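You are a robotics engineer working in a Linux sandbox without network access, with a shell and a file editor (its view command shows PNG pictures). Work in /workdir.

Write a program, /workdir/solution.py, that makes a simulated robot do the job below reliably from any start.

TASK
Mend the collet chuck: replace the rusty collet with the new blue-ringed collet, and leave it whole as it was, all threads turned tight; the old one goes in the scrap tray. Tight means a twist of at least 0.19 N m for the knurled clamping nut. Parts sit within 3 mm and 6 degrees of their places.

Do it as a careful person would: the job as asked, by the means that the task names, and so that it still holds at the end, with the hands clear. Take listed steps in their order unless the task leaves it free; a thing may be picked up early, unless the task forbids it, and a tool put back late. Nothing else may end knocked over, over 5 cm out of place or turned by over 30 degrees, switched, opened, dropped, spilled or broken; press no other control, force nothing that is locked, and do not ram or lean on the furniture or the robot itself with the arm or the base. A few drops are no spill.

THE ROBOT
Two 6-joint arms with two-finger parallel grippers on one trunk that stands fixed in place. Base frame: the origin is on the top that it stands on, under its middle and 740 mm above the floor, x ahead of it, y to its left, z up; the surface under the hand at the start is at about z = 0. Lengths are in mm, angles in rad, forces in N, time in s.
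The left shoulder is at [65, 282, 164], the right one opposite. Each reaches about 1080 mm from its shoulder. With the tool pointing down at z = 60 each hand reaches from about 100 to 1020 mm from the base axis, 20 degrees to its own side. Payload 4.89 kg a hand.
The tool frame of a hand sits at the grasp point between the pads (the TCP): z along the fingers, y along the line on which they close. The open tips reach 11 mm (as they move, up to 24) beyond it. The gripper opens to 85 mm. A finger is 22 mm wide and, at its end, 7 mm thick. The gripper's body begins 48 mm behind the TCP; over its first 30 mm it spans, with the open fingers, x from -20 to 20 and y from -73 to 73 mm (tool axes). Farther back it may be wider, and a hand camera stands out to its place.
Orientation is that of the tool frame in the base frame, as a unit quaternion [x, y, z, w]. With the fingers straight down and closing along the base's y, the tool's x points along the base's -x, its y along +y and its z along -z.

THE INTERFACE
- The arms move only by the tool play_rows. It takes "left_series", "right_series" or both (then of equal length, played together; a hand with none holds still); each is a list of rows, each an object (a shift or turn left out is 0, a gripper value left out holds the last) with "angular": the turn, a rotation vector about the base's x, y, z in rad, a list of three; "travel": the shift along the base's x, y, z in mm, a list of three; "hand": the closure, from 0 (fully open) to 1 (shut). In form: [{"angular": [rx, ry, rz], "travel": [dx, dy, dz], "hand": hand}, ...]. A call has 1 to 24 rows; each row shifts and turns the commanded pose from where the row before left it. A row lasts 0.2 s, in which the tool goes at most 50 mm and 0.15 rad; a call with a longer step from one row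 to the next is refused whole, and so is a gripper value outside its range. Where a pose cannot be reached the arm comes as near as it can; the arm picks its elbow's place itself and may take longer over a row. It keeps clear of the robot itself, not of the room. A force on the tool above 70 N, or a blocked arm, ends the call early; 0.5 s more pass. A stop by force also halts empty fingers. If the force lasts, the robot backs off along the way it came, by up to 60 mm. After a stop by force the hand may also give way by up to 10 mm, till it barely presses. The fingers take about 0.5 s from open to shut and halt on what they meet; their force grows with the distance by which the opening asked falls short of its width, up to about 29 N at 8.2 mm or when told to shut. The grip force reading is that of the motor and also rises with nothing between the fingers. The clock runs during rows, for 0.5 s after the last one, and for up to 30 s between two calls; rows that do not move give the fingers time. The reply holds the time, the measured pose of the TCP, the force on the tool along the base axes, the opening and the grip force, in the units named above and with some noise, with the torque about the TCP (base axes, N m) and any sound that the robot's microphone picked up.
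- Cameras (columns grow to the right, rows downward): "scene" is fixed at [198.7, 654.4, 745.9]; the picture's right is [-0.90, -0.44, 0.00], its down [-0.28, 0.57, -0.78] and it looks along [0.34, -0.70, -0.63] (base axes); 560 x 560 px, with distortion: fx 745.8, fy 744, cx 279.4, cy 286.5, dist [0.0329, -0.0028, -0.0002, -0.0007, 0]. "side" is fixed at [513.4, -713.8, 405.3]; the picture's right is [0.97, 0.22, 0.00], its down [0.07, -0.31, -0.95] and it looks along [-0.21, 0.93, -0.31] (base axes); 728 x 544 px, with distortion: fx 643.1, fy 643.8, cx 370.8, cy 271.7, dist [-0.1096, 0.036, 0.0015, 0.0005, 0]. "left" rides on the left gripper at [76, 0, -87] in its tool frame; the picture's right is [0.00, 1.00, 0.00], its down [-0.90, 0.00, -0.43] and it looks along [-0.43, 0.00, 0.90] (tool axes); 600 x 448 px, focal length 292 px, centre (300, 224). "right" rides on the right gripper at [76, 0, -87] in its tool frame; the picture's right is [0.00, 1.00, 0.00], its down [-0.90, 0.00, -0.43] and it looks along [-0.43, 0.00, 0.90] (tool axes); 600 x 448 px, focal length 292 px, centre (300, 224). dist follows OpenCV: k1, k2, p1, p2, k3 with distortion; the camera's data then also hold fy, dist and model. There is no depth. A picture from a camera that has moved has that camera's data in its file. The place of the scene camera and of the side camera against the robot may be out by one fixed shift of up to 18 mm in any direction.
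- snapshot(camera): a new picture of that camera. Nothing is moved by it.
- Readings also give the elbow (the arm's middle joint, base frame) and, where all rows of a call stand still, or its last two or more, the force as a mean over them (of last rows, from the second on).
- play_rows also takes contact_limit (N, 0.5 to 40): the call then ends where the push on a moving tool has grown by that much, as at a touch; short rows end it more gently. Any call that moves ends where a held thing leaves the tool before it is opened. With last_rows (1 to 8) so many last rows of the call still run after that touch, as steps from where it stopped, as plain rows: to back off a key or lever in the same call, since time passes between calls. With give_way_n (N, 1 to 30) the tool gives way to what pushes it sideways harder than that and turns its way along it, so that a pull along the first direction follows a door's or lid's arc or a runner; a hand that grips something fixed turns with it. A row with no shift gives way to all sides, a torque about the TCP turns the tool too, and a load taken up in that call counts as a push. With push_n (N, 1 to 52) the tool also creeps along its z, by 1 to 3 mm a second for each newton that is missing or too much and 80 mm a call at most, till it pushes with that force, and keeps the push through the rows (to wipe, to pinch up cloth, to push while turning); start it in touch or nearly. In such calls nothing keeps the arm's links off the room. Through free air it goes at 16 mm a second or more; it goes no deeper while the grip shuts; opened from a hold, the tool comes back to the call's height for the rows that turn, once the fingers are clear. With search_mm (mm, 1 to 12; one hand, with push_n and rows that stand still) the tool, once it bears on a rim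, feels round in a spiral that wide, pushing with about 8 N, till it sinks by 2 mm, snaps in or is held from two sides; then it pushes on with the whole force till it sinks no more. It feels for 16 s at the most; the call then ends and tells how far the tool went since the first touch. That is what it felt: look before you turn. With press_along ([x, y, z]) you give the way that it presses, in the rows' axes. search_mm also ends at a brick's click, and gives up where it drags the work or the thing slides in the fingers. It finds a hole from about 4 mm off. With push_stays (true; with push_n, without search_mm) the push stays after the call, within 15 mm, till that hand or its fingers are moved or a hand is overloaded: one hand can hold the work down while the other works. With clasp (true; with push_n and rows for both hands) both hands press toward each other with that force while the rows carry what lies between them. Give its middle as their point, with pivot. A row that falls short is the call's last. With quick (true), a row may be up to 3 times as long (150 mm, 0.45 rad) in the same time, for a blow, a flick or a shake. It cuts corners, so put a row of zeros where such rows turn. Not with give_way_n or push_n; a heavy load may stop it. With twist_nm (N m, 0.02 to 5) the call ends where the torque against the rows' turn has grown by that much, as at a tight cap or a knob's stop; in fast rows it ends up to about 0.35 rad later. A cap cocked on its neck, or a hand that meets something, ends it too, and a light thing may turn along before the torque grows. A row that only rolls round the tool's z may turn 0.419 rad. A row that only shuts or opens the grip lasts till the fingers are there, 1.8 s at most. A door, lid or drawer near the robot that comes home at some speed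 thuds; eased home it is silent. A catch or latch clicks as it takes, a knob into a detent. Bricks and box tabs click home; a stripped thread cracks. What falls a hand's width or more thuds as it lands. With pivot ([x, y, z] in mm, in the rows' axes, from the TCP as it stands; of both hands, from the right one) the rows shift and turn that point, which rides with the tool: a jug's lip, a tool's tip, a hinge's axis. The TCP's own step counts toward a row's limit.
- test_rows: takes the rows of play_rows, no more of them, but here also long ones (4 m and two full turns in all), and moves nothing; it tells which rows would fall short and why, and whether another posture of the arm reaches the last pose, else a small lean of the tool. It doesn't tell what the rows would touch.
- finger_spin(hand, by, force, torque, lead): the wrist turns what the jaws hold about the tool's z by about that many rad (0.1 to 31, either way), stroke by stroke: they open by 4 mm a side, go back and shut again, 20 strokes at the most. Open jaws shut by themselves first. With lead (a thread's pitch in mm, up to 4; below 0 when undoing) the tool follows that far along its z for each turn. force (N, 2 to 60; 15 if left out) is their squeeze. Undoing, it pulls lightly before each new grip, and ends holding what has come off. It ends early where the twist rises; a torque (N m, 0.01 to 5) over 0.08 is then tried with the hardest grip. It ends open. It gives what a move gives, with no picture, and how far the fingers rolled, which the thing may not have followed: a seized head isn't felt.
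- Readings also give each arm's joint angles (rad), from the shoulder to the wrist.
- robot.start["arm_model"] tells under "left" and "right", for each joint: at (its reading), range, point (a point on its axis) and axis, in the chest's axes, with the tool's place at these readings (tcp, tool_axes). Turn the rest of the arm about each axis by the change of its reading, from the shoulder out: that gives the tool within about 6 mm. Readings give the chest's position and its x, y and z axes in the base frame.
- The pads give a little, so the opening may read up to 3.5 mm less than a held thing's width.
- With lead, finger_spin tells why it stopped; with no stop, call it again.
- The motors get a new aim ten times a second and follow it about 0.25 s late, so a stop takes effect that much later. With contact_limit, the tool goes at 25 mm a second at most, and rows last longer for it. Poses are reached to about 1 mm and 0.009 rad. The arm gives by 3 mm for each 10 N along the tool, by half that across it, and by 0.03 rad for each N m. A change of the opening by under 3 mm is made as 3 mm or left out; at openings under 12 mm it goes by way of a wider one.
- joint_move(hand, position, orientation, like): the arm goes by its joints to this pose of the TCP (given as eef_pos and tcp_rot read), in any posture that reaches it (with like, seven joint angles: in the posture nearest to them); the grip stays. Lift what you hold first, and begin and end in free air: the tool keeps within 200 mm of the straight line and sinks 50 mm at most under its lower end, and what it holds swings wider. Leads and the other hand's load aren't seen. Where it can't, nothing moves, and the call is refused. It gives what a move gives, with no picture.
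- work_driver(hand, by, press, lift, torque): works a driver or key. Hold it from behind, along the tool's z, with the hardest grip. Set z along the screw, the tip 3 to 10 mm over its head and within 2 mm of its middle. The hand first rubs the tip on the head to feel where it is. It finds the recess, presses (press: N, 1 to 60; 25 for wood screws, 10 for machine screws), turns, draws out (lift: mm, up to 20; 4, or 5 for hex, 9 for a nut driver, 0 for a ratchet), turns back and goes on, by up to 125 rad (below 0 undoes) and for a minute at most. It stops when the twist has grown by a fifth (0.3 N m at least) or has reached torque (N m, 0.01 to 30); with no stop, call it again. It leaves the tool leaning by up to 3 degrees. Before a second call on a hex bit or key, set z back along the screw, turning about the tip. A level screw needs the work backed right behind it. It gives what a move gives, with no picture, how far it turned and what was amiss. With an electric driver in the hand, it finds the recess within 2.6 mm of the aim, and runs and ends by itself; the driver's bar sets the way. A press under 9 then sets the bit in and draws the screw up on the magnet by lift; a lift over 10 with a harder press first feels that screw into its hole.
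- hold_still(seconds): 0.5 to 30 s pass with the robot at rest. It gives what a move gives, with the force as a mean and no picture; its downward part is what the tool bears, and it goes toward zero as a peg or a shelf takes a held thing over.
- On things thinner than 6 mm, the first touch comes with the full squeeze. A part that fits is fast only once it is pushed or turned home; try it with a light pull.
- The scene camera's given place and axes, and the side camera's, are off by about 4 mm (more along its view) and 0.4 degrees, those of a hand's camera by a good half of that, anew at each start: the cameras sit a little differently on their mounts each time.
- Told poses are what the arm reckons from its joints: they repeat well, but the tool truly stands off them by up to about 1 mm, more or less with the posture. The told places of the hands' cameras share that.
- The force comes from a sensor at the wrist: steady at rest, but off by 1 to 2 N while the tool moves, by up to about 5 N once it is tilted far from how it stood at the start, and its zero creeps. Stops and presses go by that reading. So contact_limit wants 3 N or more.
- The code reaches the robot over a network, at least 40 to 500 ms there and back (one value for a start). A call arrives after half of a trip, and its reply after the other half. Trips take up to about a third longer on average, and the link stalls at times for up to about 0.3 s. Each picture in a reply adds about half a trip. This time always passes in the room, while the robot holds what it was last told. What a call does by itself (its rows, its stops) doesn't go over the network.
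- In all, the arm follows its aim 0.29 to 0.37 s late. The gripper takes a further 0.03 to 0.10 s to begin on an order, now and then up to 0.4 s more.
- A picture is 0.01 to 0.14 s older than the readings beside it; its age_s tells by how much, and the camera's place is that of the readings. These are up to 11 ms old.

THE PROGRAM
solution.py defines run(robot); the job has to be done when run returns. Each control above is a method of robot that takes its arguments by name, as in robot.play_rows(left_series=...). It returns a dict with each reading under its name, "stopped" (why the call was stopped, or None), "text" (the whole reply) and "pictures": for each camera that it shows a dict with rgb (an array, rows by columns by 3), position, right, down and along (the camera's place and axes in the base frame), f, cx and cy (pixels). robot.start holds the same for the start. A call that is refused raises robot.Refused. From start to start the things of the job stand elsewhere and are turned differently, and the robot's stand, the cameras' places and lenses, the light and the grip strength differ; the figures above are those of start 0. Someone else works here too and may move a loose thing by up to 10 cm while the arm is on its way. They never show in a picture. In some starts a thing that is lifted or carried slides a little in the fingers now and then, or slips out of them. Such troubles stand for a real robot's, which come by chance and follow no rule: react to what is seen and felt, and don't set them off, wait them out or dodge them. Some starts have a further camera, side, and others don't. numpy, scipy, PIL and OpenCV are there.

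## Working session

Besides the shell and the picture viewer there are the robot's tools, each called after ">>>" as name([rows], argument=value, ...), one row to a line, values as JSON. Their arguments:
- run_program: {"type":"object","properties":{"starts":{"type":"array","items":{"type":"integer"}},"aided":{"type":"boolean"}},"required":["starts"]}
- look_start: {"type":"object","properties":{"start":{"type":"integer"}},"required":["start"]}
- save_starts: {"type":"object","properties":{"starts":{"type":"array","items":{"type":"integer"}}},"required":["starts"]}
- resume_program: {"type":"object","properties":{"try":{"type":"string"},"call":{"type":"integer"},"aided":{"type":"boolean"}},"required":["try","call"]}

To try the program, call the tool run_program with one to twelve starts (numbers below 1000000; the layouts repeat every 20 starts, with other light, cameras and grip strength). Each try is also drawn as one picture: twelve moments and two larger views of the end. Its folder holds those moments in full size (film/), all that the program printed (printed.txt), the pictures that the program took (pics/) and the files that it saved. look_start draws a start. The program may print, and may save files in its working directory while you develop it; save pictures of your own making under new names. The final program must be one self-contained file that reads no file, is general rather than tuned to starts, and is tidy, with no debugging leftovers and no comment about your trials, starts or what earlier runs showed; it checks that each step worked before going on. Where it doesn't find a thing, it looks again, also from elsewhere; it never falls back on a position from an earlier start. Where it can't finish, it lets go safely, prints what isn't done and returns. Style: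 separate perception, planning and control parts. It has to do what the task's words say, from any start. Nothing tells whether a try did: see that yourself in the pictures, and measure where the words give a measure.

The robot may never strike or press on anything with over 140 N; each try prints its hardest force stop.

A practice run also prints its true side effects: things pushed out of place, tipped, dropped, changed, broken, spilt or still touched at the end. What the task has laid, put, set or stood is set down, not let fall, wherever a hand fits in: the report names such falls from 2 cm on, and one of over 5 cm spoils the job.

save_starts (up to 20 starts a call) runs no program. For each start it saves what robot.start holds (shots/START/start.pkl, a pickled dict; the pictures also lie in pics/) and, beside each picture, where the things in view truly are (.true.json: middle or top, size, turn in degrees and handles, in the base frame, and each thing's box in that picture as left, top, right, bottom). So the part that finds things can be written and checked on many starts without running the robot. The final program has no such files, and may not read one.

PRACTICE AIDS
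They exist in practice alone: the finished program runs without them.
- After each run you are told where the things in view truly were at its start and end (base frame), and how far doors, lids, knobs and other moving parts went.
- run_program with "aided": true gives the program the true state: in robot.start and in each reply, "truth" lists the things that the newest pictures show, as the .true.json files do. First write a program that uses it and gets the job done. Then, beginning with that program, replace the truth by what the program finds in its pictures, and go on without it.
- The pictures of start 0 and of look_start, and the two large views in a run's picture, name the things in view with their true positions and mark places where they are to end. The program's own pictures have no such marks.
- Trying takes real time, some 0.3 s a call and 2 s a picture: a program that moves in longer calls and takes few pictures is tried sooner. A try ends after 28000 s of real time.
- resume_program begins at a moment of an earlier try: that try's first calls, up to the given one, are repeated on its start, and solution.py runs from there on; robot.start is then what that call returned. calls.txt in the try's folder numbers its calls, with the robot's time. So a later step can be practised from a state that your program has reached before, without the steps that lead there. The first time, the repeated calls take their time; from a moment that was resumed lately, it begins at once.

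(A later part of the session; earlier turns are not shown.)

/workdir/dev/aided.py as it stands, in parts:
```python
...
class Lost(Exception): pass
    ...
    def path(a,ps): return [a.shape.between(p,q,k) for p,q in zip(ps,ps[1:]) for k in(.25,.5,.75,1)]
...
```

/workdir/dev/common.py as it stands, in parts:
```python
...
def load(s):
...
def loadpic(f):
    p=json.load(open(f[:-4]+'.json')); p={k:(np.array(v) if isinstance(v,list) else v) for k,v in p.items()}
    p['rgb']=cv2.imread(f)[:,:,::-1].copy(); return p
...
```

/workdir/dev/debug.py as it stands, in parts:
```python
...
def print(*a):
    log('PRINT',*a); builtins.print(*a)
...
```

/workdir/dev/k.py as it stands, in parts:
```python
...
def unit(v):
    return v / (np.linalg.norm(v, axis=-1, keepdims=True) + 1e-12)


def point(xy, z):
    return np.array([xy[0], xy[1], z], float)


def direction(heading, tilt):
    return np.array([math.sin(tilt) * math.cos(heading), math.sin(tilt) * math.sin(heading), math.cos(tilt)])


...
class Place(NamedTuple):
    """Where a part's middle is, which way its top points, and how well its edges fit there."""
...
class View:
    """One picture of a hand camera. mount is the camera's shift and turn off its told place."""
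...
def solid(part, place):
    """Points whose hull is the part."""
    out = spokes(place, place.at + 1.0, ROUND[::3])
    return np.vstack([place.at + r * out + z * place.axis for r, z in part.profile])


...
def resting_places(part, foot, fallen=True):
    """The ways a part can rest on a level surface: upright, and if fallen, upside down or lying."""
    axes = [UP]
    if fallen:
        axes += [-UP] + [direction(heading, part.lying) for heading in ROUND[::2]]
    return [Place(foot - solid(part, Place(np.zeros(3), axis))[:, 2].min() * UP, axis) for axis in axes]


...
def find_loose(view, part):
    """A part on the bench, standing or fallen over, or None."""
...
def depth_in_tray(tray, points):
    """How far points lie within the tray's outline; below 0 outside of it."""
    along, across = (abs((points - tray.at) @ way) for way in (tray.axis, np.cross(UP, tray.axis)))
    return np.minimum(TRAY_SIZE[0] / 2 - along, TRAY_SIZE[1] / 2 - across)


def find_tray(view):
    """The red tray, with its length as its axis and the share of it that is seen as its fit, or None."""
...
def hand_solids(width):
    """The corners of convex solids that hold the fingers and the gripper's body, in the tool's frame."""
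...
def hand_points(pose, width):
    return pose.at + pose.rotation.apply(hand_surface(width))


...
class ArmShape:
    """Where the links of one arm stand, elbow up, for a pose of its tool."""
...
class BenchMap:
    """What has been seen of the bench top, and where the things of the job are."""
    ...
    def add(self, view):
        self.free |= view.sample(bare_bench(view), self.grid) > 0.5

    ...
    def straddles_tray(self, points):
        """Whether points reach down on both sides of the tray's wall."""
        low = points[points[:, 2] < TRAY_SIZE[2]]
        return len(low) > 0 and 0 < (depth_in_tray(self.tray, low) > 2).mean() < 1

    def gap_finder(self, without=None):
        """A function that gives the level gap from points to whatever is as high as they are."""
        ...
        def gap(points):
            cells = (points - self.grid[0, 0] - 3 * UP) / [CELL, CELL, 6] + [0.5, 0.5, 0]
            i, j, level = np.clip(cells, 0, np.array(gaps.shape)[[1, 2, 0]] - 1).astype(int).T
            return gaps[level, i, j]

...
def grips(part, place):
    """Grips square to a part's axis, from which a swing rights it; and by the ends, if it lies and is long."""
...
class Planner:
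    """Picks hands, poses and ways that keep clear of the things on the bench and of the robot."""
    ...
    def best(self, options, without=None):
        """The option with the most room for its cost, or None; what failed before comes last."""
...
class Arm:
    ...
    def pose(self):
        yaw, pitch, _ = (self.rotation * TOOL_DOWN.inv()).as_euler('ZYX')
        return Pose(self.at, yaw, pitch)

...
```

View /tmp/sheet.png

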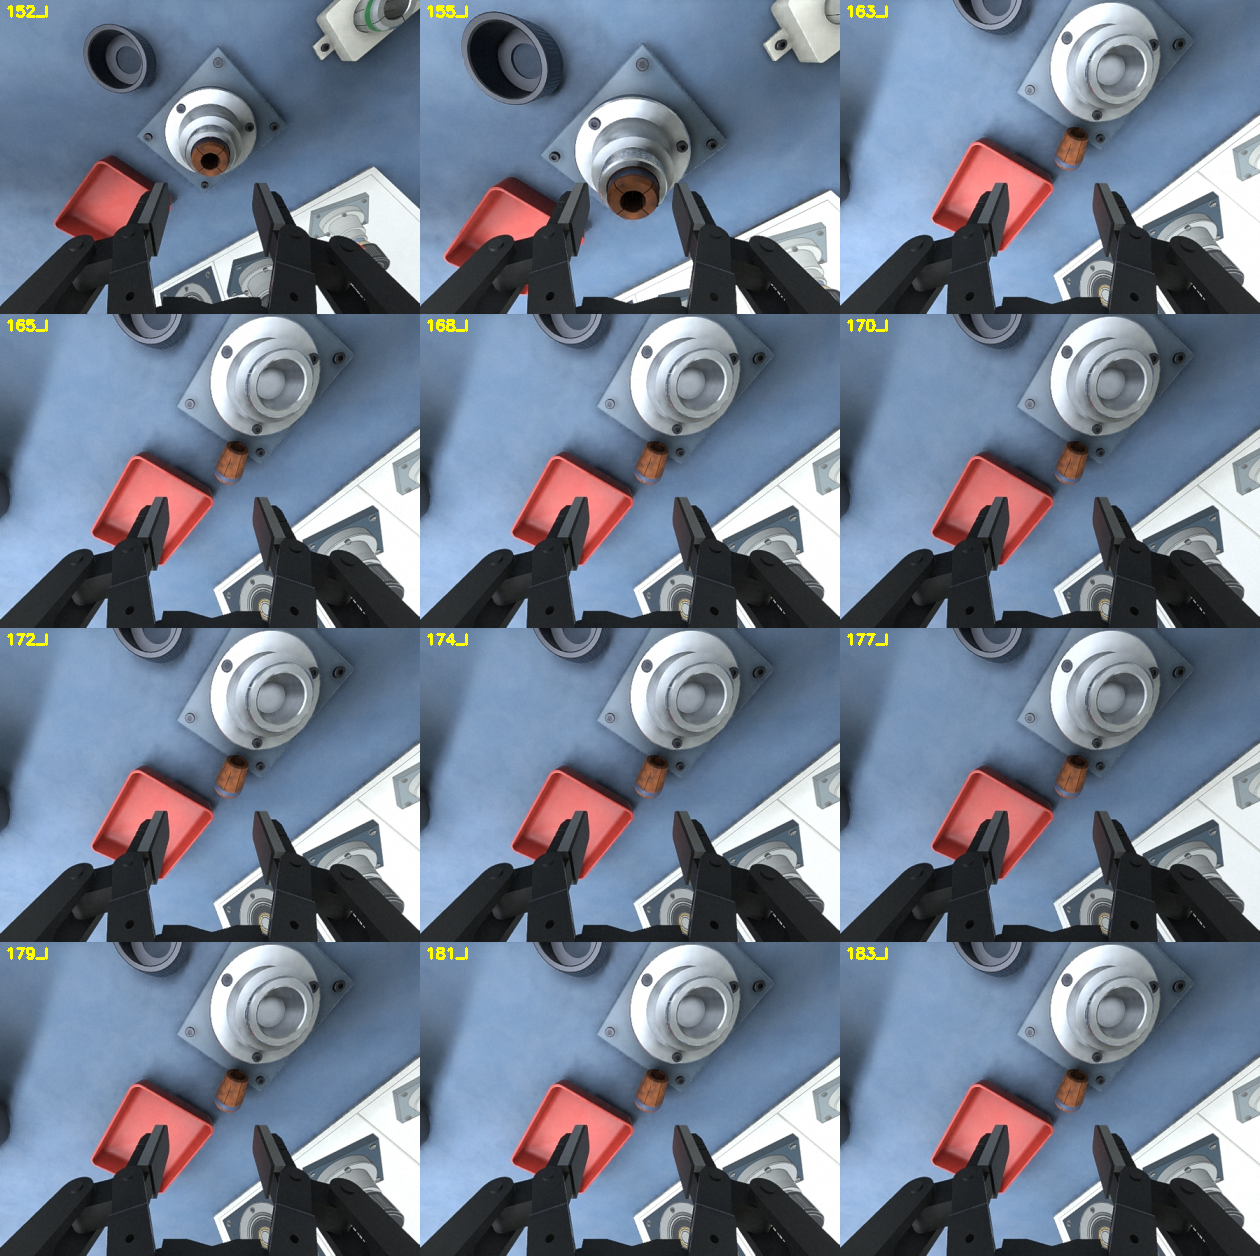

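```bash
cd /workdir && cat > solution.py <<'E'
def run(robot):
    print(robot.start['text'][:1500])
E
cd dev; cat > t128.py <<'E'
import k,numpy as np,glob,pickle,os
from common import loadpic
d=pickle.load(open('/workdir/shots/8/start.pkl','rb'))
sh={side:k.ArmShape(d['arm_model'][side],np.array(d['chest position'])) for side in k.OTHER}
P={int(os.path.basename(f).split('_')[0]):f for f in sorted(glob.glob('/workdir/runs/035_start128/pics/*.png'))}
CAM=np.array([[0,1,0],[-.9,0,-.43],[-.43,0,.9]]); CAM=k.unit(CAM)
def view(n,w=85):
    p=loadpic(P[n]); R=np.array([p['right'],p['down'],p['along']]).T@CAM
    at=p['position']-R@[76,0,-87]
    return k.View(p,np.zeros(6),[at+c@R.T for c in k.hand_solids(w)])
B=k.BenchMap(); B.chuck=np.array([320,-100.])
N=[n for n in P if 0<n<85]; print(N)
trays=[]
for n in N:
    v=view(n); B.add(v)
    if len(trays)<4: trays.append(k.find_tray(v))
old=max(filter(None,trays),key=lambda t:t.fit)
v=view(165,54); new=k.find_tray(v); pl=k.find_loose(v,k.OLD)
print(old,new,pl,pl.tilt,sep='\n')
B.parts={k.NEW:k.Place(np.array([209,154,22.])),k.RING:k.Place(np.array([209,25,5.])),k.NUT:k.Place(np.array([204,-108,19.]),-k.UP),k.OLD:pl}
PL=k.Planner(sh,B,[])
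if __name__=='__main__':
  for tray in (old,new):
    B.tray=tray; gap=B.gap_finder(k.OLD); print('tray',tray.at)
    for o in k.grips(k.OLD,pl):
        pts=k.hand_points(o.pose,o.width); g=gap(pts)
        print(' yaw %.2f pitch %.2f gap %.0f at %s stopgap %.0f straddle %d'%(o.pose.yaw,o.pose.pitch,g.min(),pts[g.argmin()].round(),gap(k.hand_points(o.stop,o.width)).min(),B.straddles_tray(pts)),[round(min(map(s.room,o.way))) for s in sh.values()])
E
python3 t128.py
```

```text
[6, 10, 13, 17, 25, 30, 36, 42, 53, 58, 64, 70, 79]
Place(at=array([ 307., -277.,    4.]), axis=array([-3.91936318e-02,  9.99231634e-01,  6.12323400e-17]), fit=np.float32(0.9715121))
Place(at=array([ 304., -313.,    4.]), axis=array([3.07914591e-02, 9.99525831e-01, 6.12323400e-17]), fit=np.float32(0.3735291))
Place(at=array([ 348.73656788, -185.81730883,   15.02595544]), axis=array([ 0.2633452 , -0.95577427,  0.13093837]), fit=np.float64(0.32064633377638785))
1.4394808878118086
tray [ 307. -277.    4.]
 yaw -1.30 pitch 0.77 gap -9 at [ 318. -207.   15.] stopgap 85 straddle 1 [-1000, 95]
 yaw 1.84 pitch -0.77 gap -9 at [ 318. -207.   15.] stopgap 56 straddle 1 [-1000, 95]
 yaw -1.30 pitch 0.30 gap -9 at [ 322. -207.   14.] stopgap 93 straddle 1 [96, 95]
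 yaw 1.84 pitch -0.30 gap -9 at [ 322. -207.   14.] stopgap 93 straddle 1 [96, 95]
 yaw -1.30 pitch 0.00 gap -9 at [ 323. -208.   14.] stopgap 78 straddle 1 [113, 113]
 yaw 1.84 pitch -0.00 gap -9 at [ 323. -208.   14.] stopgap 78 straddle 1 [113, 113]
 yaw -1.30 pitch -0.30 gap -15 at [ 326. -103.   80.] stopgap 51 straddle 1 [127, 92]
 yaw 1.84 pitch 0.30 gap -15 at [ 326. -102.   80.] stopgap 51 straddle 1 [127, 81]
 yaw -2.87 pitch 0.00 gap -38 at [ 326. -150.   13.] stopgap 21 straddle 1 [116, -1000]
 yaw -2.87 pitch -0.30 gap -38 at [ 351. -140.   21.] stopgap 23 straddle 1 [143, -1000]
 yaw -2.87 pitch 0.30 gap -41 at [ 323. -148.   21.] stopgap 21 straddle 1 [90, -1000]
 yaw -2.87 pitch -0.55 gap -38 at [ 352. -140.   17.] stopgap 25 straddle 1 [167, -1000]
 yaw -2.87 pitch 0.55 gap -41 at [ 323. -148.   17.] stopgap 21 straddle 1 [66, -1000]
 yaw 0.27 pitch 0.00 gap -38 at [ 326. -150.   13.] stopgap 21 straddle 1 [116, 116]
 yaw 0.27 pitch -0.30 gap -41 at [ 323. -148.   21.] stopgap 21 straddle 1 [90, 49]
 yaw 0.27 pitch 0.30 gap -38 at [ 351. -140.   21.] stopgap 23 straddle 1 [143, 138]
 yaw 0.27 pitch -0.55 gap -41 at [ 323. -148.   17.] stopgap 21 straddle 1 [66, -1000]
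 yaw 0.27 pitch 0.55 gap -38 at [ 352. -140.   17.] stopgap 25 straddle 1 [167, 138]
tray [ 304. -313.    4.]
 yaw -1.30 pitch 0.77 gap -6 at [ 318. -240.   31.] stopgap 85 straddle 0 [-1000, 95]
 yaw 1.84 pitch -0.77 gap -6 at [ 318. -240.   31.] stopgap 56 straddle 0 [-1000, 95]
 yaw -1.30 pitch 0.30 gap 9 at [ 323. -195.   18.] stopgap 93 straddle 0 [96, 95]
 yaw 1.84 pitch -0.30 gap 9 at [ 323. -195.   18.] stopgap 93 straddle 0 [96, 95]
 yaw -1.30 pitch 0.00 gap 9 at [ 323. -195.   14.] stopgap 78 straddle 0 [113, 113]
 yaw 1.84 pitch -0.00 gap 9 at [ 323. -195.   14.] stopgap 78 straddle 0 [113, 113]
 yaw -1.30 pitch -0.30 gap -15 at [ 326. -103.   80.] stopgap 51 straddle 0 [127, 92]
 yaw 1.84 pitch 0.30 gap -15 at [ 326. -102.   80.] stopgap 51 straddle 0 [127, 81]
 yaw -2.87 pitch 0.00 gap -38 at [ 326. -150.   13.] stopgap 21 straddle 0 [116, -1000]
 yaw -2.87 pitch -0.30 gap -38 at [ 351. -140.   21.] stopgap 23 straddle 0 [143, -1000]
 yaw -2.87 pitch 0.30 gap -41 at [ 323. -148.   21.] stopgap 21 straddle 0 [90, -1000]
 yaw -2.87 pitch -0.55 gap -38 at [ 352. -140.   17.] stopgap 25 straddle 0 [167, -1000]
 yaw -2.87 pitch 0.55 gap -41 at [ 323. -148.   17.] stopgap 21 straddle 0 [66, -1000]
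 yaw 0.27 pitch 0.00 gap -38 at [ 326. -150.   13.] stopgap 21 straddle 0 [116, 116]
 yaw 0.27 pitch -0.30 gap -41 at [ 323. -148.   21.] stopgap 21 straddle 0 [90, 49]
 yaw 0.27 pitch 0.30 gap -38 at [ 351. -140.   21.] stopgap 23 straddle 0 [143, 138]
 yaw 0.27 pitch -0.55 gap -41 at [ 323. -148.   17.] stopgap 21 straddle 0 [66, -1000]
 yaw 0.27 pitch 0.55 gap -38 at [ 352. -140.   17.] stopgap 25 straddle 0 [167, 138]
```

>>> resume_program(try="035_start131", call=180)

```text
start 131: the program ran to its end; ended at 549 s after 0 calls; force stops 1, the hardest at 70 N; side effects: none; picture: runs/036_start131/film.png
truly, at the start (base frame, mm): new blue-ringed collet middle [423.0, 299.0, 22.0], turned 60.0 degrees; brass thrust ring middle [320.0, 50.0, 94.0], turned -90.0 degrees; knurled clamping nut middle [320.0, 50.0, 85.0], turned -90.0 degrees; rusty collet middle [320.0, 50.0, 69.0], turned -90.0 degrees; scrap tray top [241.0, -149.0, 4.0], turned -59.0 degrees; leaflet middle [536.0, 4.0, 133.0], turned -91.0 degrees; masking tape middle [660.0, 570.0, 13.0], turned -72.0 degrees; new yellow-ringed collet middle [340.0, 364.0, 27.0], turned -90.0 degrees; new green-ringed collet middle [340.0, 236.0, 27.0], turned -90.0 degrees; scrap tray middle [241.0, -149.0, 15.0], turned -59.0 degrees
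truly, at the end (base frame, mm): new blue-ringed collet middle [320.0, 50.0, 69.0], turned 15.0 degrees; brass thrust ring middle [319.0, 50.0, 94.0], turned -90.0 degrees; knurled clamping nut middle [320.0, 50.0, 85.0], turned -36.0 degrees; rusty collet middle [244.0, -148.0, 26.0], turned -113.0 degrees; scrap tray top [241.0, -149.0, 4.0], turned -59.0 degrees; new green-ringed collet middle [340.0, 236.0, 27.0], turned -90.0 degrees; leaflet middle [536.0, 4.0, 133.0], turned -91.0 degrees; scrap tray middle [241.0, -149.0, 15.0], turned -59.0 degrees; new yellow-ringed collet middle [340.0, 364.0, 27.0], turned -90.0 degrees
t: 549.3
left_eef_pos: [319.8, 50.2, 98.9]
left_tcp_rot: [0.483, 0.876, -0.004, 0.007]
left_contact_force: [0.2, -0.7, -1.0]
left_mean force: [0.1, -0.57, -0.98]
left_torque: [0.06, -0.02, 0.02]
left_gripper_width: 72.5
left_gripper_force: 0.1
left_joint angles: [0.654, 0.059, 0.0, 2.199, 2.272, 1.566, -0.353]
left_elbow: [75.9, 399.0, 587.9]
right_eef_pos: [274.2, -273.2, 639.7]
right_tcp_rot: [-0.031, 1.0, 0.0, 0.002]
right_contact_force: [-0.3, 0.2, 0.0]
right_mean force: [-0.25, 0.09, 0.0]
right_torque: [-0.02, -0.04, 0.0]
right_gripper_width: 85.2
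right_gripper_force: 0.1
right_joint angles: [0.059, -0.284, 0.0, 0.946, 0.667, 1.571, -0.003]
right_elbow: [-59.9, -420.0, 571.9]
chest position: [-0.1, -0.0, 163.9]
chest axes: [[1.0, 0.0, 0.0], [0.0, 1.0, 0.0], [0.0, 0.0, 1.0]]
stops so far: 1, the hardest at 70 N
fingers rolled: 6.807
strokes: 5
stopped: the twist at the wrist rose to the torque asked for
```

```bash
cd /workdir && cat > solution.py <<'E'
def run(robot):
    print('\n'.join(l for l in robot.start['text'].splitlines() if not l.startswith(('chest','left_joint','right_joint','left_mean','right_mean'))))
E
```

```text
(no output)
```

>>> resume_program(try="035_start131", call=71)

```text
start 131: the program ran to its end; ended at 255 s after 0 calls; force stops 0; side effects: none; picture: runs/037_start131/film.png
truly, at the start (base frame, mm): new blue-ringed collet middle [423.0, 299.0, 22.0], turned 60.0 degrees; brass thrust ring middle [320.0, 50.0, 94.0], turned -90.0 degrees; knurled clamping nut middle [320.0, 50.0, 85.0], turned -90.0 degrees; rusty collet middle [320.0, 50.0, 69.0], turned -90.0 degrees; scrap tray top [241.0, -149.0, 4.0], turned -59.0 degrees; leaflet middle [536.0, 4.0, 133.0], turned -91.0 degrees; masking tape middle [660.0, 570.0, 13.0], turned -72.0 degrees; new yellow-ringed collet middle [340.0, 364.0, 27.0], turned -90.0 degrees; new green-ringed collet middle [340.0, 236.0, 27.0], turned -90.0 degrees; scrap tray middle [241.0, -149.0, 15.0], turned -59.0 degrees
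truly, at the end (base frame, mm): new blue-ringed collet middle [423.0, 299.0, 22.0], turned 60.0 degrees; brass thrust ring middle [320.0, 50.0, 94.0], turned -90.0 degrees; knurled clamping nut middle [320.0, 50.0, 91.0], turned 26.0 degrees; rusty collet middle [320.0, 50.0, 69.0], turned -90.0 degrees; scrap tray top [241.0, -149.0, 4.0], turned -59.0 degrees; new green-ringed collet middle [340.0, 236.0, 27.0], turned -90.0 degrees; leaflet middle [536.0, 4.0, 133.0], turned -91.0 degrees; scrap tray middle [241.0, -149.0, 15.0], turned -59.0 degrees; new yellow-ringed collet middle [340.0, 364.0, 27.0], turned -90.0 degrees
t: 255.4
left_eef_pos: [320.3, 50.2, 103.0]
left_tcp_rot: [-0.561, 0.828, -0.001, 0.0]
left_contact_force: [-0.2, -0.1, -0.7]
left_torque: [0.01, -0.06, -0.01]
left_gripper_width: 72.5
left_gripper_force: 0.1
left_elbow: [74.9, 400.0, 587.9]
right_eef_pos: [274.5, -272.5, 340.4]
right_tcp_rot: [-0.031, 1.0, 0.0, 0.002]
right_contact_force: [0.0, 0.7, 0.1]
right_torque: [-0.09, 0.01, 0.01]
right_gripper_width: 85.2
right_gripper_force: 0.1
right_elbow: [-200.9, -429.0, 498.9]
fingers rolled: -11.764
strokes: 5
```

>>> resume_program(try="035_start131", call=179)

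```text
start 131: the program ran to its end; ended at 503 s after 0 calls; force stops 1, the hardest at 70 N; side effects: none; picture: runs/038_start131/film.png
truly, at the start (base frame, mm): new blue-ringed collet middle [423.0, 299.0, 22.0], turned 60.0 degrees; brass thrust ring middle [320.0, 50.0, 94.0], turned -90.0 degrees; knurled clamping nut middle [320.0, 50.0, 85.0], turned -90.0 degrees; rusty collet middle [320.0, 50.0, 69.0], turned -90.0 degrees; scrap tray top [241.0, -149.0, 4.0], turned -59.0 degrees; leaflet middle [536.0, 4.0, 133.0], turned -91.0 degrees; masking tape middle [660.0, 570.0, 13.0], turned -72.0 degrees; new yellow-ringed collet middle [340.0, 364.0, 27.0], turned -90.0 degrees; new green-ringed collet middle [340.0, 236.0, 27.0], turned -90.0 degrees; scrap tray middle [241.0, -149.0, 15.0], turned -59.0 degrees
truly, at the end (base frame, mm): brass thrust ring middle [319.0, 50.0, 94.0], turned -90.0 degrees; knurled clamping nut middle [320.0, 50.0, 86.0], turned -3.0 degrees; rusty collet middle [244.0, -148.0, 26.0], turned -113.0 degrees; scrap tray top [241.0, -149.0, 4.0], turned -59.0 degrees; new green-ringed collet middle [340.0, 236.0, 27.0], turned -90.0 degrees; leaflet middle [536.0, 4.0, 133.0], turned -91.0 degrees; scrap tray middle [241.0, -149.0, 15.0], turned -59.0 degrees; new yellow-ringed collet middle [340.0, 364.0, 27.0], turned -90.0 degrees
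t: 502.9
left_eef_pos: [319.5, 50.0, 99.6]
left_tcp_rot: [0.999, -0.045, 0.002, 0.008]
left_contact_force: [0.3, -1.1, -0.7]
left_torque: [0.12, -0.01, 0.0]
left_gripper_width: 72.5
left_gripper_force: 0.1
left_elbow: [74.9, 400.0, 587.9]
right_eef_pos: [274.2, -273.2, 639.7]
right_tcp_rot: [-0.031, 1.0, 0.0, 0.002]
right_contact_force: [-0.2, 0.0, -0.1]
right_torque: [0.01, -0.02, 0.01]
right_gripper_width: 85.2
right_gripper_force: 0.1
right_elbow: [-59.9, -420.0, 571.9]
stops so far: 1, the hardest at 70 N
fingers rolled: 18.151
strokes: 7
```

```bash
cd /workdir; grep -h "screw_on/spin" runs/029*/log.txt runs/032*/log.txt runs/034*/log.txt | cut -c1-170 | head -44; for s in 122 123 124 125 126 127 129 130 131; do grep -B1 finger_spin runs/035_start$s/calls.txt | tail -3 | awk '{printf "%.1f ", $2-p; p=$2}'; echo; done
```

```text
197 r run/screw_on/spin 570.7 [319.6, -0.9, 97.8] -1.81 0.0 F [0.2, 0.3, 0.4] Tz -0.01 w 73.0 18.326 
198 r run/screw_on/spin 618.3 [319.6, -0.0, 96.2] 0.5 -0.0 F [0.5, 0.3, 0.3] Tz 0.0 w 71.4 6.929 the twist at the wrist rose to the torque asked for
215 r run/screw_on/spin 607.2 [269.6, -0.3, 98.0] -1.8 0.01 F [0.3, 0.1, -0.2] Tz 0.0 w 71.5 18.326 
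216 r run/screw_on/spin 654.4 [269.3, -0.4, 96.3] 0.5 0.0 F [0.3, 0.6, -0.7] Tz 0.02 w 71.5 6.824 the twist at the wrist rose to the torque asked for
179 l run/screw_on/spin 506.4 [219.3, -49.8, 98.3] 2.71 -0.0 F [0.8, 0.0, 0.0] Tz 0.01 w 72.4 18.5 
180 l run/screw_on/spin 553.0 [220.0, -49.4, 96.3] -1.35 0.0 F [0.5, 0.2, -0.3] Tz 0.0 w 72.8 6.981 the twist at the wrist rose to the torque asked for
213 l run/screw_on/spin 598.8 [319.6, 50.2, 97.4] 3.07 0.0 F [0.3, -0.2, 0.3] Tz 0.01 w 71.7 18.151 
214 l run/screw_on/spin 645.4 [319.9, 50.1, 96.4] -1.21 -0.01 F [0.0, -0.5, 0.2] Tz 0.0 w 72.0 6.877 the twist at the wrist rose to the torque asked for
202 l run/screw_on/spin 540.7 [320.3, -99.9, 99.6] 2.7 0.01 F [-0.7, 0.3, 0.0] Tz 0.02 w 72.3 18.5 
203 l run/screw_on/spin 585.3 [319.9, -99.7, 97.9] -1.06 -0.02 F [-0.4, 0.0, -0.2] Tz 0.01 w 73.0 6.405 the twist at the wrist rose to the torque asked for
184 r run/screw_on/spin 555.3 [269.6, -100.4, 97.5] -2.0 -0.01 F [0.7, -0.1, 0.1] Tz -0.01 w 72.5 18.5 
185 r run/screw_on/spin 602.1 [270.9, -100.1, 96.2] 0.26 -0.01 F [0.7, -0.5, -0.1] Tz -0.01 w 72.9 6.929 the twist at the wrist rose to the torque asked for
208 l run/screw_on/spin 571.8 [219.9, -50.3, 99.7] 2.72 -0.0 F [0.5, 0.3, -0.3] Tz -0.03 w 72.4 18.5 
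209 l run/screw_on/spin 617.3 [220.0, -49.7, 98.3] -1.18 0.01 F [0.1, 0.3, -0.4] Tz 0.0 w 72.4 6.789 the twist at the wrist rose to the torque asked for
178 r run/screw_on/spin 517.6 [269.9, 49.9, 97.9] -1.78 0.0 F [0.2, 0.2, 0.4] Tz 0.01 w 71.5 18.675 
179 r run/screw_on/spin 564.6 [269.9, 50.0, 96.1] 0.69 -0.0 F [0.2, 0.3, 0.4] Tz -0.01 w 71.5 6.789 the twist at the wrist rose to the torque asked for
232 l run/screw_on/spin 654.5 [220.5, 100.6, 98.0] 2.89 0.0 F [-0.1, 0.1, 1.3] Tz 0.01 w 72.8 18.326 
233 l run/screw_on/spin 701.4 [220.4, 99.8, 96.8] -1.28 -0.01 F [0.1, -0.1, 1.1] Tz -0.04 w 71.3 6.946 the twist at the wrist rose to the torque asked for
181 l run/screw_on/spin 532.2 [169.8, 0.3, 98.2] 2.71 0.0 F [0.7, 0.0, -0.2] Tz 0.02 w 72.4 18.5 
182 l run/screw_on/spin 579.1 [169.5, 1.1, 96.8] -1.05 -0.01 F [0.4, 0.0, -0.6] Tz 0.03 w 72.8 6.807 the twist at the wrist rose to the torque asked for
208 l run/screw_on/spin 652.9 [270.1, 99.7, 98.4] 3.05 0.0 F [0.2, -0.5, 0.2] Tz 0.02 w 72.4 18.151 
209 l run/screw_on/spin 699.7 [270.1, 99.8, 97.2] -0.25 -0.01 F [0.8, -0.6, -0.2] Tz 0.03 w 72.4 7.173 the twist at the wrist rose to the torque asked for
235 l run/screw_on/spin 670.2 [270.2, -0.0, 97.5] 2.88 -0.0 F [0.2, -0.4, 0.5] Tz 0.0 w 72.4 18.326 
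236 l run/screw_on/spin 717.5 [270.0, 0.1, 96.0] -1.39 0.01 F [0.0, 0.1, 0.3] Tz 0.0 w 72.8 6.999 the twist at the wrist rose to the torque asked for
174 l run/screw_on/spin 517.5 [320.1, 50.0, 99.2] 2.92 -0.01 F [0.9, -0.7, -0.9] Tz -0.01 w 71.6 18.675 
175 l run/screw_on/spin 563.3 [320.4, 50.1, 97.4] -0.79 0.0 F [0.1, -0.3, -1.3] Tz -0.01 w 72.0 6.51 the twist at the wrist rose to the torque asked for
194 l run/screw_on/spin 584.8 [320.2, -100.2, 97.9] 2.7 -0.01 F [0.3, -0.2, 0.9] Tz 0.01 w 72.5 18.5 
195 l run/screw_on/spin 632.9 [319.9, -100.5, 95.7] -1.39 0.01 F [0.1, 0.0, 0.5] Tz 0.01 w 72.9 7.138 the twist at the wrist rose to the torque asked for
185 l run/screw_on/spin 545.4 [319.9, -99.9, 98.5] 2.71 0.01 F [-0.8, -1.0, 0.7] Tz 0.0 w 72.9 18.5 
186 l run/screw_on/spin 592.1 [319.4, -100.2, 96.9] -1.3 -0.02 F [-0.9, -0.9, 0.4] Tz 0.02 w 71.8 7.016 the twist at the wrist rose to the torque asked for
185 r run/screw_on/spin 526.8 [319.4, -0.7, 97.7] -1.81 -0.01 F [0.0, 0.4, 0.6] Tz 0.0 w 72.6 18.326 
186 r run/screw_on/spin 574.1 [320.2, 0.4, 96.7] 0.42 -0.01 F [-0.1, 0.4, 0.5] Tz 0.0 w 72.6 6.632 the twist at the wrist rose to the torque asked for
252 r run/screw_on/spin 669.4 [270.2, 49.9, 98.2] -1.82 0.01 F [0.2, 0.5, 0.5] Tz 0.01 w 71.5 18.326 
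253 r run/screw_on/spin 718.6 [270.4, 50.2, 96.7] 1.07 -0.01 F [0.2, 0.1, 0.4] Tz 0.01 w 71.9 7.138 the twist at the wrist rose to the torque asked for
214 l run/screw_on/spin 679.1 [270.2, 99.7, 97.4] 2.93 -0.01 F [0.2, 0.1, 0.0] Tz 0.01 w 72.8 18.675 
215 l run/screw_on/spin 725.9 [270.5, 99.5, 96.1] -0.99 -0.0 F [0.3, 0.4, -0.5] Tz 0.0 w 72.8 6.946 the twist at the wrist rose to the torque asked for
333 l run/screw_on/spin 1084.5 [270.8, -0.3, 98.3] 2.88 -0.0 F [-0.5, 0.4, -0.6] Tz 0.02 w 71.8 18.326 
334 l run/screw_on/spin 1130.4 [270.9, -0.4, 97.8] -1.22 -0.01 F [-0.1, 0.4, -0.8] Tz 0.02 w 72.2 6.912 the twist at the wrist rose to the torque asked for
208 l run/screw_on/spin 624.0 [219.6, 100.4, 96.7] 2.97 -0.0 F [-0.3, -1.0, 0.2] Tz 0.0 w 72.9 19.024 
209 l run/screw_on/spin 661.2 [219.8, 99.6, 94.7] -2.26 -0.01 F [-0.1, -0.2, 0.2] Tz 0.01 w 72.5 5.306 the twist at the wrist rose to the torque asked for
211 l run/screw_on/spin 612.4 [269.9, 0.1, 98.0] 2.89 -0.0 F [0.2, -1.0, 0.0] Tz -0.01 w 72.4 18.326 
212 l run/screw_on/spin 659.7 [269.9, 0.1, 97.2] -1.36 0.0 F [-0.2, -0.6, 0.5] Tz 0.0 w 72.8 6.981 the twist at the wrist rose to the torque asked for
499.7 69.1 47.4 
465.0 64.8 46.8 
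571.8 68.1 47.0 
457.2 64.6 46.2 
920.7 66.2 46.0 
500.6 64.5 46.2 
480.5 66.1 47.2 
583.0 64.8 46.3 
438.7 64.2 46.4 
```

>>> resume_program(try="035_start131", call=91)

```text
start 131: the program ran to its end; ended at 290 s after 0 calls; force stops 0; side effects: collet ring is still touched; picture: runs/039_start131/film.png
truly, at the start (base frame, mm): new blue-ringed collet middle [423.0, 299.0, 22.0], turned 60.0 degrees; brass thrust ring middle [320.0, 50.0, 94.0], turned -90.0 degrees; knurled clamping nut middle [320.0, 50.0, 85.0], turned -90.0 degrees; rusty collet middle [320.0, 50.0, 69.0], turned -90.0 degrees; scrap tray top [241.0, -149.0, 4.0], turned -59.0 degrees; leaflet middle [536.0, 4.0, 133.0], turned -91.0 degrees; masking tape middle [660.0, 570.0, 13.0], turned -72.0 degrees; new yellow-ringed collet middle [340.0, 364.0, 27.0], turned -90.0 degrees; new green-ringed collet middle [340.0, 236.0, 27.0], turned -90.0 degrees; scrap tray middle [241.0, -149.0, 15.0], turned -59.0 degrees
truly, at the end (base frame, mm): brass thrust ring middle [319.0, 50.0, 94.0], turned -90.0 degrees; knurled clamping nut middle [154.0, 80.0, 19.0], turned -43.0 degrees; rusty collet middle [320.0, 50.0, 69.0], turned -90.0 degrees; scrap tray top [241.0, -149.0, 4.0], turned -59.0 degrees; new green-ringed collet middle [340.0, 236.0, 27.0], turned -90.0 degrees; leaflet middle [536.0, 4.0, 133.0], turned -91.0 degrees; scrap tray middle [241.0, -149.0, 15.0], turned -59.0 degrees; new yellow-ringed collet middle [340.0, 364.0, 27.0], turned -90.0 degrees
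t: 290.0
left_eef_pos: [319.7, 49.2, 107.2]
left_tcp_rot: [0.384, 0.923, -0.002, 0.001]
left_contact_force: [-0.8, -0.7, 0.1]
left_torque: [0.04, -0.09, -0.02]
left_gripper_width: 39.7
left_gripper_force: 38.1
left_elbow: [72.9, 401.0, 588.9]
right_eef_pos: [274.5, -272.5, 340.4]
right_tcp_rot: [-0.031, 1.0, 0.0, 0.002]
right_contact_force: [0.2, 0.7, 0.0]
right_torque: [-0.08, 0.03, 0.02]
right_gripper_width: 85.2
right_gripper_force: 0.1
right_elbow: [-200.9, -429.0, 498.9]
left joints allow a turn about the tool's z of: [2.793, -3.142]
```

```bash
cd /workdir; for f in runs/029*/log.txt runs/032*/log.txt runs/034*/log.txt; do sed -n '/Done: take off the nut/,/Done: take off the thrust/p' $f | grep -E "close_in|fetch/grip" | head -2 | awk '{printf "%s ", $4" "$5$6$7" F"$11$12$13" w"$17}'; echo; done
```

```text
310.0 [320.4,0.5,107.4] F[0.3,0.7,0.0] w62.7 312.1 [320.4,0.5,107.6] F[-0.3,0.5,1.2] w39.5 
308.8 [269.5,0.3,107.0] F[-0.3,0.4,0.0] w62.4 311.0 [269.5,0.3,107.3] F[0.0,0.4,0.1] w39.7 
285.5 [220.3,-49.8,106.3] F[0.4,-0.3,0.2] w62.4 287.9 [220.2,-49.9,106.7] F[-0.1,0.2,2.7] w39.6 
359.1 [320.5,51.0,107.7] F[0.1,0.2,0.5] w61.5 360.6 [320.5,51.0,107.7] F[-0.3,0.1,0.7] w39.6 
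304.4 [320.4,-99.1,107.3] F[-0.8,0.5,0.3] w62.4 306.8 [320.3,-99.1,107.2] F[-0.2,0.4,0.4] w40.3 
304.0 [269.8,-100.1,106.0] F[0.2,0.1,0.0] w62.5 306.3 [269.8,-100.0,106.3] F[0.7,0.3,-0.1] w40.3 
287.9 [220.2,-49.8,106.8] F[0.1,0.1,0.1] w62.6 290.0 [220.1,-49.8,107.3] F[-0.3,-0.1,-0.2] w40.5 
301.7 [269.8,49.9,106.7] F[0.1,0.3,0.7] w61.6 303.9 [269.9,49.8,106.6] F[-0.1,0.3,0.9] w40.7 
330.7 [220.1,98.5,107.9] F[0.8,-0.3,0.6] w62.0 332.9 [220.1,98.6,107.5] F[0.6,-0.2,1.0] w40.3 
313.5 [168.5,0.2,106.6] F[0.5,0.4,0.1] w62.4 315.8 [168.5,0.3,106.8] F[0.4,0.2,0.4] w40.4 
350.6 [270.3,99.3,107.2] F[0.5,-0.1,0.2] w62.3 353.6 [270.3,99.3,107.3] F[0.9,0.1,0.1] w40.9 
316.1 [270.0,-0.6,107.4] F[-0.6,-0.3,0.0] w62.6 318.7 [270.1,-0.5,107.7] F[-0.4,-0.3,1.7] w39.4 
291.0 [319.5,49.8,108.3] F[0.2,0.3,-0.8] w62.5 293.4 [319.6,49.8,108.4] F[0.0,-0.1,-0.3] w40.9 
319.2 [319.7,-98.9,106.7] F[0.0,-0.3,0.3] w62.3 321.7 [319.5,-99.0,106.8] F[0.4,-0.1,0.3] w40.5 
319.4 [318.8,-99.4,106.7] F[-1.1,-0.5,0.5] w62.4 321.7 [318.7,-99.3,106.8] F[-0.7,-0.2,2.6] w41.0 
285.1 [319.7,-0.1,107.2] F[0.1,1.2,0.1] w62.3 286.7 [319.6,-0.1,107.4] F[-0.4,0.9,0.9] w39.5 
319.5 [270.8,49.6,107.2] F[-0.1,0.5,0.7] w62.5 321.0 [270.7,49.8,107.3] F[-0.1,0.0,1.0] w39.6 
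353.3 [269.4,99.4,107.0] F[0.4,0.1,0.3] w62.9 356.2 [269.5,99.4,107.2] F[-0.2,0.4,0.7] w40.9 
286.3 [271.4,-1.1,106.9] F[0.1,0.2,0.1] w62.4 288.5 [271.4,-1.1,107.1] F[0.2,0.0,0.4] w39.8 
335.9 [219.2,100.0,106.9] F[-0.2,-0.6,1.2] w62.4 338.5 [219.2,100.0,107.2] F[-0.3,-0.8,1.3] w40.3 
317.4 [268.7,-1.5,106.0] F[0.0,0.0,0.6] w62.6 319.9 [268.8,-1.3,106.5] F[0.6,-0.3,0.4] w39.1 
```

>>> resume_program(try="035_start131", call=148)

```text
start 131: the program ran to its end; ended at 390 s after 0 calls; force stops 1, the hardest at 70 N; side effects: collet ring is still touched; picture: runs/040_start131/film.png
truly, at the start (base frame, mm): new blue-ringed collet middle [423.0, 299.0, 22.0], turned 60.0 degrees; brass thrust ring middle [320.0, 50.0, 94.0], turned -90.0 degrees; knurled clamping nut middle [320.0, 50.0, 85.0], turned -90.0 degrees; rusty collet middle [320.0, 50.0, 69.0], turned -90.0 degrees; scrap tray top [241.0, -149.0, 4.0], turned -59.0 degrees; leaflet middle [536.0, 4.0, 133.0], turned -91.0 degrees; masking tape middle [660.0, 570.0, 13.0], turned -72.0 degrees; new yellow-ringed collet middle [340.0, 364.0, 27.0], turned -90.0 degrees; new green-ringed collet middle [340.0, 236.0, 27.0], turned -90.0 degrees; scrap tray middle [241.0, -149.0, 15.0], turned -59.0 degrees
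truly, at the end (base frame, mm): new blue-ringed collet middle [320.0, 50.0, 69.0], turned 15.0 degrees; brass thrust ring middle [225.0, 188.0, 5.0], turned -68.0 degrees; knurled clamping nut middle [154.0, 80.0, 19.0], turned -43.0 degrees; rusty collet middle [244.0, -148.0, 26.0], turned -113.0 degrees; scrap tray top [241.0, -149.0, 4.0], turned -59.0 degrees; new green-ringed collet middle [340.0, 236.0, 27.0], turned -90.0 degrees; new yellow-ringed collet middle [340.0, 364.0, 27.0], turned -90.0 degrees; scrap tray middle [241.0, -149.0, 15.0], turned -59.0 degrees; leaflet middle [536.0, 4.0, 133.0], turned -91.0 degrees
t: 389.6
left_eef_pos: [225.6, 187.1, 22.9]
left_tcp_rot: [0.195, 0.981, 0.0, -0.002]
left_contact_force: [-0.6, -0.9, -0.4]
left_torque: [0.08, -0.07, 0.01]
left_gripper_width: 39.7
left_gripper_force: 37.8
left_elbow: [-13.1, 449.0, 581.9]
right_eef_pos: [274.2, -273.2, 639.7]
right_tcp_rot: [-0.031, 1.0, 0.0, 0.002]
right_contact_force: [-0.2, -0.2, 0.0]
right_torque: [0.05, -0.03, 0.0]
right_gripper_width: 85.2
right_gripper_force: 0.1
right_elbow: [-59.9, -420.0, 571.9]
left joints allow a turn about the tool's z of: [2.967, -2.967]
stops so far: 1, the hardest at 70 N
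```

>>> resume_program(try="035_start131", call=118)

```text
start 131: the program ran to its end; ended at 340 s after 0 calls; force stops 1, the hardest at 70 N; side effects: collet old is still touched; picture: runs/041_start131/film.png
truly, at the start (base frame, mm): new blue-ringed collet middle [423.0, 299.0, 22.0], turned 60.0 degrees; brass thrust ring middle [320.0, 50.0, 94.0], turned -90.0 degrees; knurled clamping nut middle [320.0, 50.0, 85.0], turned -90.0 degrees; rusty collet middle [320.0, 50.0, 69.0], turned -90.0 degrees; scrap tray top [241.0, -149.0, 4.0], turned -59.0 degrees; leaflet middle [536.0, 4.0, 133.0], turned -91.0 degrees; masking tape middle [660.0, 570.0, 13.0], turned -72.0 degrees; new yellow-ringed collet middle [340.0, 364.0, 27.0], turned -90.0 degrees; new green-ringed collet middle [340.0, 236.0, 27.0], turned -90.0 degrees; scrap tray middle [241.0, -149.0, 15.0], turned -59.0 degrees
truly, at the end (base frame, mm): new blue-ringed collet middle [423.0, 299.0, 22.0], turned 60.0 degrees; brass thrust ring middle [225.0, 188.0, 5.0], turned -67.0 degrees; knurled clamping nut middle [154.0, 80.0, 19.0], turned -43.0 degrees; rusty collet middle [244.0, -148.0, 26.0], turned -113.0 degrees; scrap tray top [241.0, -149.0, 4.0], turned -59.0 degrees; scrap tray middle [241.0, -149.0, 15.0], turned -59.0 degrees; leaflet middle [536.0, 4.0, 133.0], turned -91.0 degrees; new green-ringed collet middle [340.0, 236.0, 27.0], turned -90.0 degrees
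t: 339.6
left_eef_pos: [244.0, -149.0, 61.7]
left_tcp_rot: [0.557, 0.83, 0.0, 0.001]
left_contact_force: [-0.7, -0.3, -0.3]
left_torque: [0.04, -0.11, 0.02]
left_gripper_width: 31.9
left_gripper_force: 37.8
left_elbow: [144.9, 264.0, 550.1]
right_eef_pos: [274.1, -273.2, 639.4]
right_tcp_rot: [-0.032, 0.999, 0.0, 0.002]
right_contact_force: [-0.2, 0.0, 0.2]
right_torque: [0.0, -0.02, -0.01]
right_gripper_width: 85.2
right_gripper_force: 0.0
right_elbow: [-60.0, -419.7, 571.9]
left joints allow a turn about the tool's z of: [2.793, -3.142]
stops so far: 1, the hardest at 70 N
stopped in row 18 (left hand): the force on the tool changed by as much as was asked; the commanded pose now lies on the row's line, as far along as the tool got
```

>>> resume_program(try="035_start131", call=98)

```text
start 131: the program ran to its end; ended at 304 s after 0 calls; force stops 1, the hardest at 70 N; side effects: collet ring is still touched; picture: runs/042_start131/film.png
truly, at the start (base frame, mm): new blue-ringed collet middle [423.0, 299.0, 22.0], turned 60.0 degrees; brass thrust ring middle [320.0, 50.0, 94.0], turned -90.0 degrees; knurled clamping nut middle [320.0, 50.0, 85.0], turned -90.0 degrees; rusty collet middle [320.0, 50.0, 69.0], turned -90.0 degrees; scrap tray top [241.0, -149.0, 4.0], turned -59.0 degrees; leaflet middle [536.0, 4.0, 133.0], turned -91.0 degrees; masking tape middle [660.0, 570.0, 13.0], turned -72.0 degrees; new yellow-ringed collet middle [340.0, 364.0, 27.0], turned -90.0 degrees; new green-ringed collet middle [340.0, 236.0, 27.0], turned -90.0 degrees; scrap tray middle [241.0, -149.0, 15.0], turned -59.0 degrees
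truly, at the end (base frame, mm): brass thrust ring middle [225.0, 188.0, 9.0], turned -67.0 degrees; knurled clamping nut middle [154.0, 80.0, 19.0], turned -43.0 degrees; rusty collet middle [320.0, 50.0, 69.0], turned -90.0 degrees; scrap tray top [241.0, -149.0, 4.0], turned -59.0 degrees; new green-ringed collet middle [340.0, 236.0, 27.0], turned -90.0 degrees; new yellow-ringed collet middle [340.0, 364.0, 27.0], turned -90.0 degrees; scrap tray middle [241.0, -149.0, 15.0], turned -59.0 degrees; leaflet middle [536.0, 4.0, 133.0], turned -91.0 degrees
t: 304.4
left_eef_pos: [225.3, 188.0, 23.1]
left_tcp_rot: [0.193, 0.981, 0.001, -0.003]
left_contact_force: [-0.3, -1.0, -0.3]
left_torque: [0.12, -0.08, 0.01]
left_gripper_width: 39.7
left_gripper_force: 37.9
left_elbow: [-14.1, 449.0, 582.1]
right_eef_pos: [274.3, -272.4, 340.1]
right_tcp_rot: [-0.032, 0.999, 0.0, 0.002]
right_contact_force: [-0.4, 0.8, 0.5]
right_torque: [-0.09, -0.03, 0.01]
right_gripper_width: 85.2
right_gripper_force: 0.0
right_elbow: [-201.0, -428.7, 498.9]
left joints allow a turn about the tool's z of: [3.142, -2.967]
stops so far: 1, the hardest at 70 N
stopped in row 19 (left hand): the force on the tool passed its limit at 70 N (the readings are from after the stop); the commanded pose is now the measured one
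```

```bash
cd /workdir/dev && cp final_035.py ../solution.py && cat > tfall.py <<'E'
import k,numpy as np,sys,collections
from t128 import B,PL,sh,old
from multiprocessing import Pool
B.tray=old
def collides(part,pl):
    s=k.solid(part,pl); mid=(s[:,None]+s[None,::5]).reshape(-1,3)/2; s=np.vstack([s,mid])
    d=abs(s[:,:2]-B.chuck).max(1)
    if ((d<60)&(s[:,2]<14)).any() or (np.linalg.norm(s[:,:2]-B.chuck,axis=1)<51).any(): return True
    return (k.depth_in_tray(old,s[s[:,2]<30])>0).any()
def sample(part,rng):
    while True:
        p=k.resting_places(part,k.point(B.chuck+[rng.uniform(-110,90),rng.uniform(-200,-40)],0))
        pl=p[rng.integers(2)] if part is k.RING or rng.random()<.2 else p[rng.integers(2,len(p))]
        if collides(part,pl): continue
        if rng.random()<.6:
            d=k.direction(rng.uniform(0,6.3),np.pi/2)
            for _ in range(30):
                q=pl._replace(at=pl.at+2*d)
                if collides(part,q): break
                pl=q
        return pl
def one(a):
    i,part=a; part=[k.OLD,k.NUT,k.RING][part]
    pl=sample(part,np.random.default_rng(i)); B.parts={part:pl}
    out=[]
    for less in (0,12):
        o=PL.best([o._replace(side=s,width=o.width-less) for o in k.grips(part,pl) for s in sh],part)
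        out.append(o is not None)
    return part.name,out,(pl.at-k.point(B.chuck,0)).round().tolist(),pl.axis.round(1).tolist()
if __name__=='__main__':
    R=Pool().map(one,[(i,p) for p in range(3) for i in range(150)])
    print(collections.Counter((r[0],tuple(r[1])) for r in R))
    for r in [r for r in R if not r[1][0]][:25]: print(r)
E
nproc; time OMP_NUM_THREADS=1 python3 tfall.py | tail -27
```

```text
2
1.4394808878118086
Counter({('thrust ring', (True, True)): 150, ('rusty collet', (True, True)): 139, ('nut', (True, True)): 124, ('nut', (False, False)): 17, ('rusty collet', (False, False)): 7, ('nut', (False, True)): 6, ('rusty collet', (False, True)): 3, ('nut', (True, False)): 3, ('rusty collet', (True, False)): 1})
('rusty collet', [False, False], [63.0, -152.0, 15.0], [-0.5, 0.9, 0.1])
('rusty collet', [False, True], [-102.0, -163.0, 15.0], [0.7, 0.7, 0.1])
('rusty collet', [False, False], [69.0, -191.0, 15.0], [-0.7, -0.7, 0.1])
('rusty collet', [False, False], [59.0, -178.0, 15.0], [0.3, 1.0, 0.1])
('rusty collet', [False, True], [-6.0, -82.0, 15.0], [-0.9, -0.5, 0.1])
('rusty collet', [False, False], [66.0, -155.0, 15.0], [-1.0, 0.3, 0.1])
('rusty collet', [False, True], [35.0, -84.0, 15.0], [0.9, -0.5, 0.1])
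('rusty collet', [False, False], [57.0, -152.0, 15.0], [0.3, -1.0, 0.1])
('rusty collet', [False, False], [-95.0, -153.0, 15.0], [1.0, -0.3, 0.1])
('rusty collet', [False, False], [-94.0, -158.0, 15.0], [0.7, -0.7, 0.1])
('nut', [False, False], [-99.0, -139.0, 29.0], [0.0, 1.0, 0.0])
('nut', [False, False], [73.0, -131.0, 29.0], [-0.5, 0.9, 0.0])
('nut', [False, False], [-99.0, -192.0, 29.0], [0.3, 1.0, 0.0])
('nut', [False, False], [72.0, -146.0, 29.0], [-0.7, 0.7, 0.0])
('nut', [False, True], [79.0, -158.0, 29.0], [0.3, -1.0, 0.0])
('nut', [False, True], [83.0, -125.0, 29.0], [-0.0, -1.0, 0.0])
('nut', [False, False], [78.0, -151.0, 29.0], [-0.3, 1.0, 0.0])
('nut', [False, False], [79.0, -189.0, 29.0], [-0.5, 0.9, 0.0])
('nut', [False, False], [80.0, -169.0, 29.0], [-0.0, -1.0, 0.0])
('nut', [False, False], [69.0, -117.0, 29.0], [-0.0, -1.0, 0.0])
('nut', [False, False], [71.0, -141.0, 29.0], [0.3, -1.0, 0.0])
('nut', [False, False], [-99.0, -195.0, 29.0], [-0.5, -0.9, 0.0])
('nut', [False, False], [71.0, -126.0, 29.0], [-0.7, 0.7, 0.0])
('nut', [False, False], [-100.0, -138.0, 29.0], [0.3, -1.0, 0.0])
('nut', [False, True], [83.0, -147.0, 29.0], [-0.0, -1.0, 0.0])
real	1m29.746s
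user	2m47.595s
sys	0m0.362s
```

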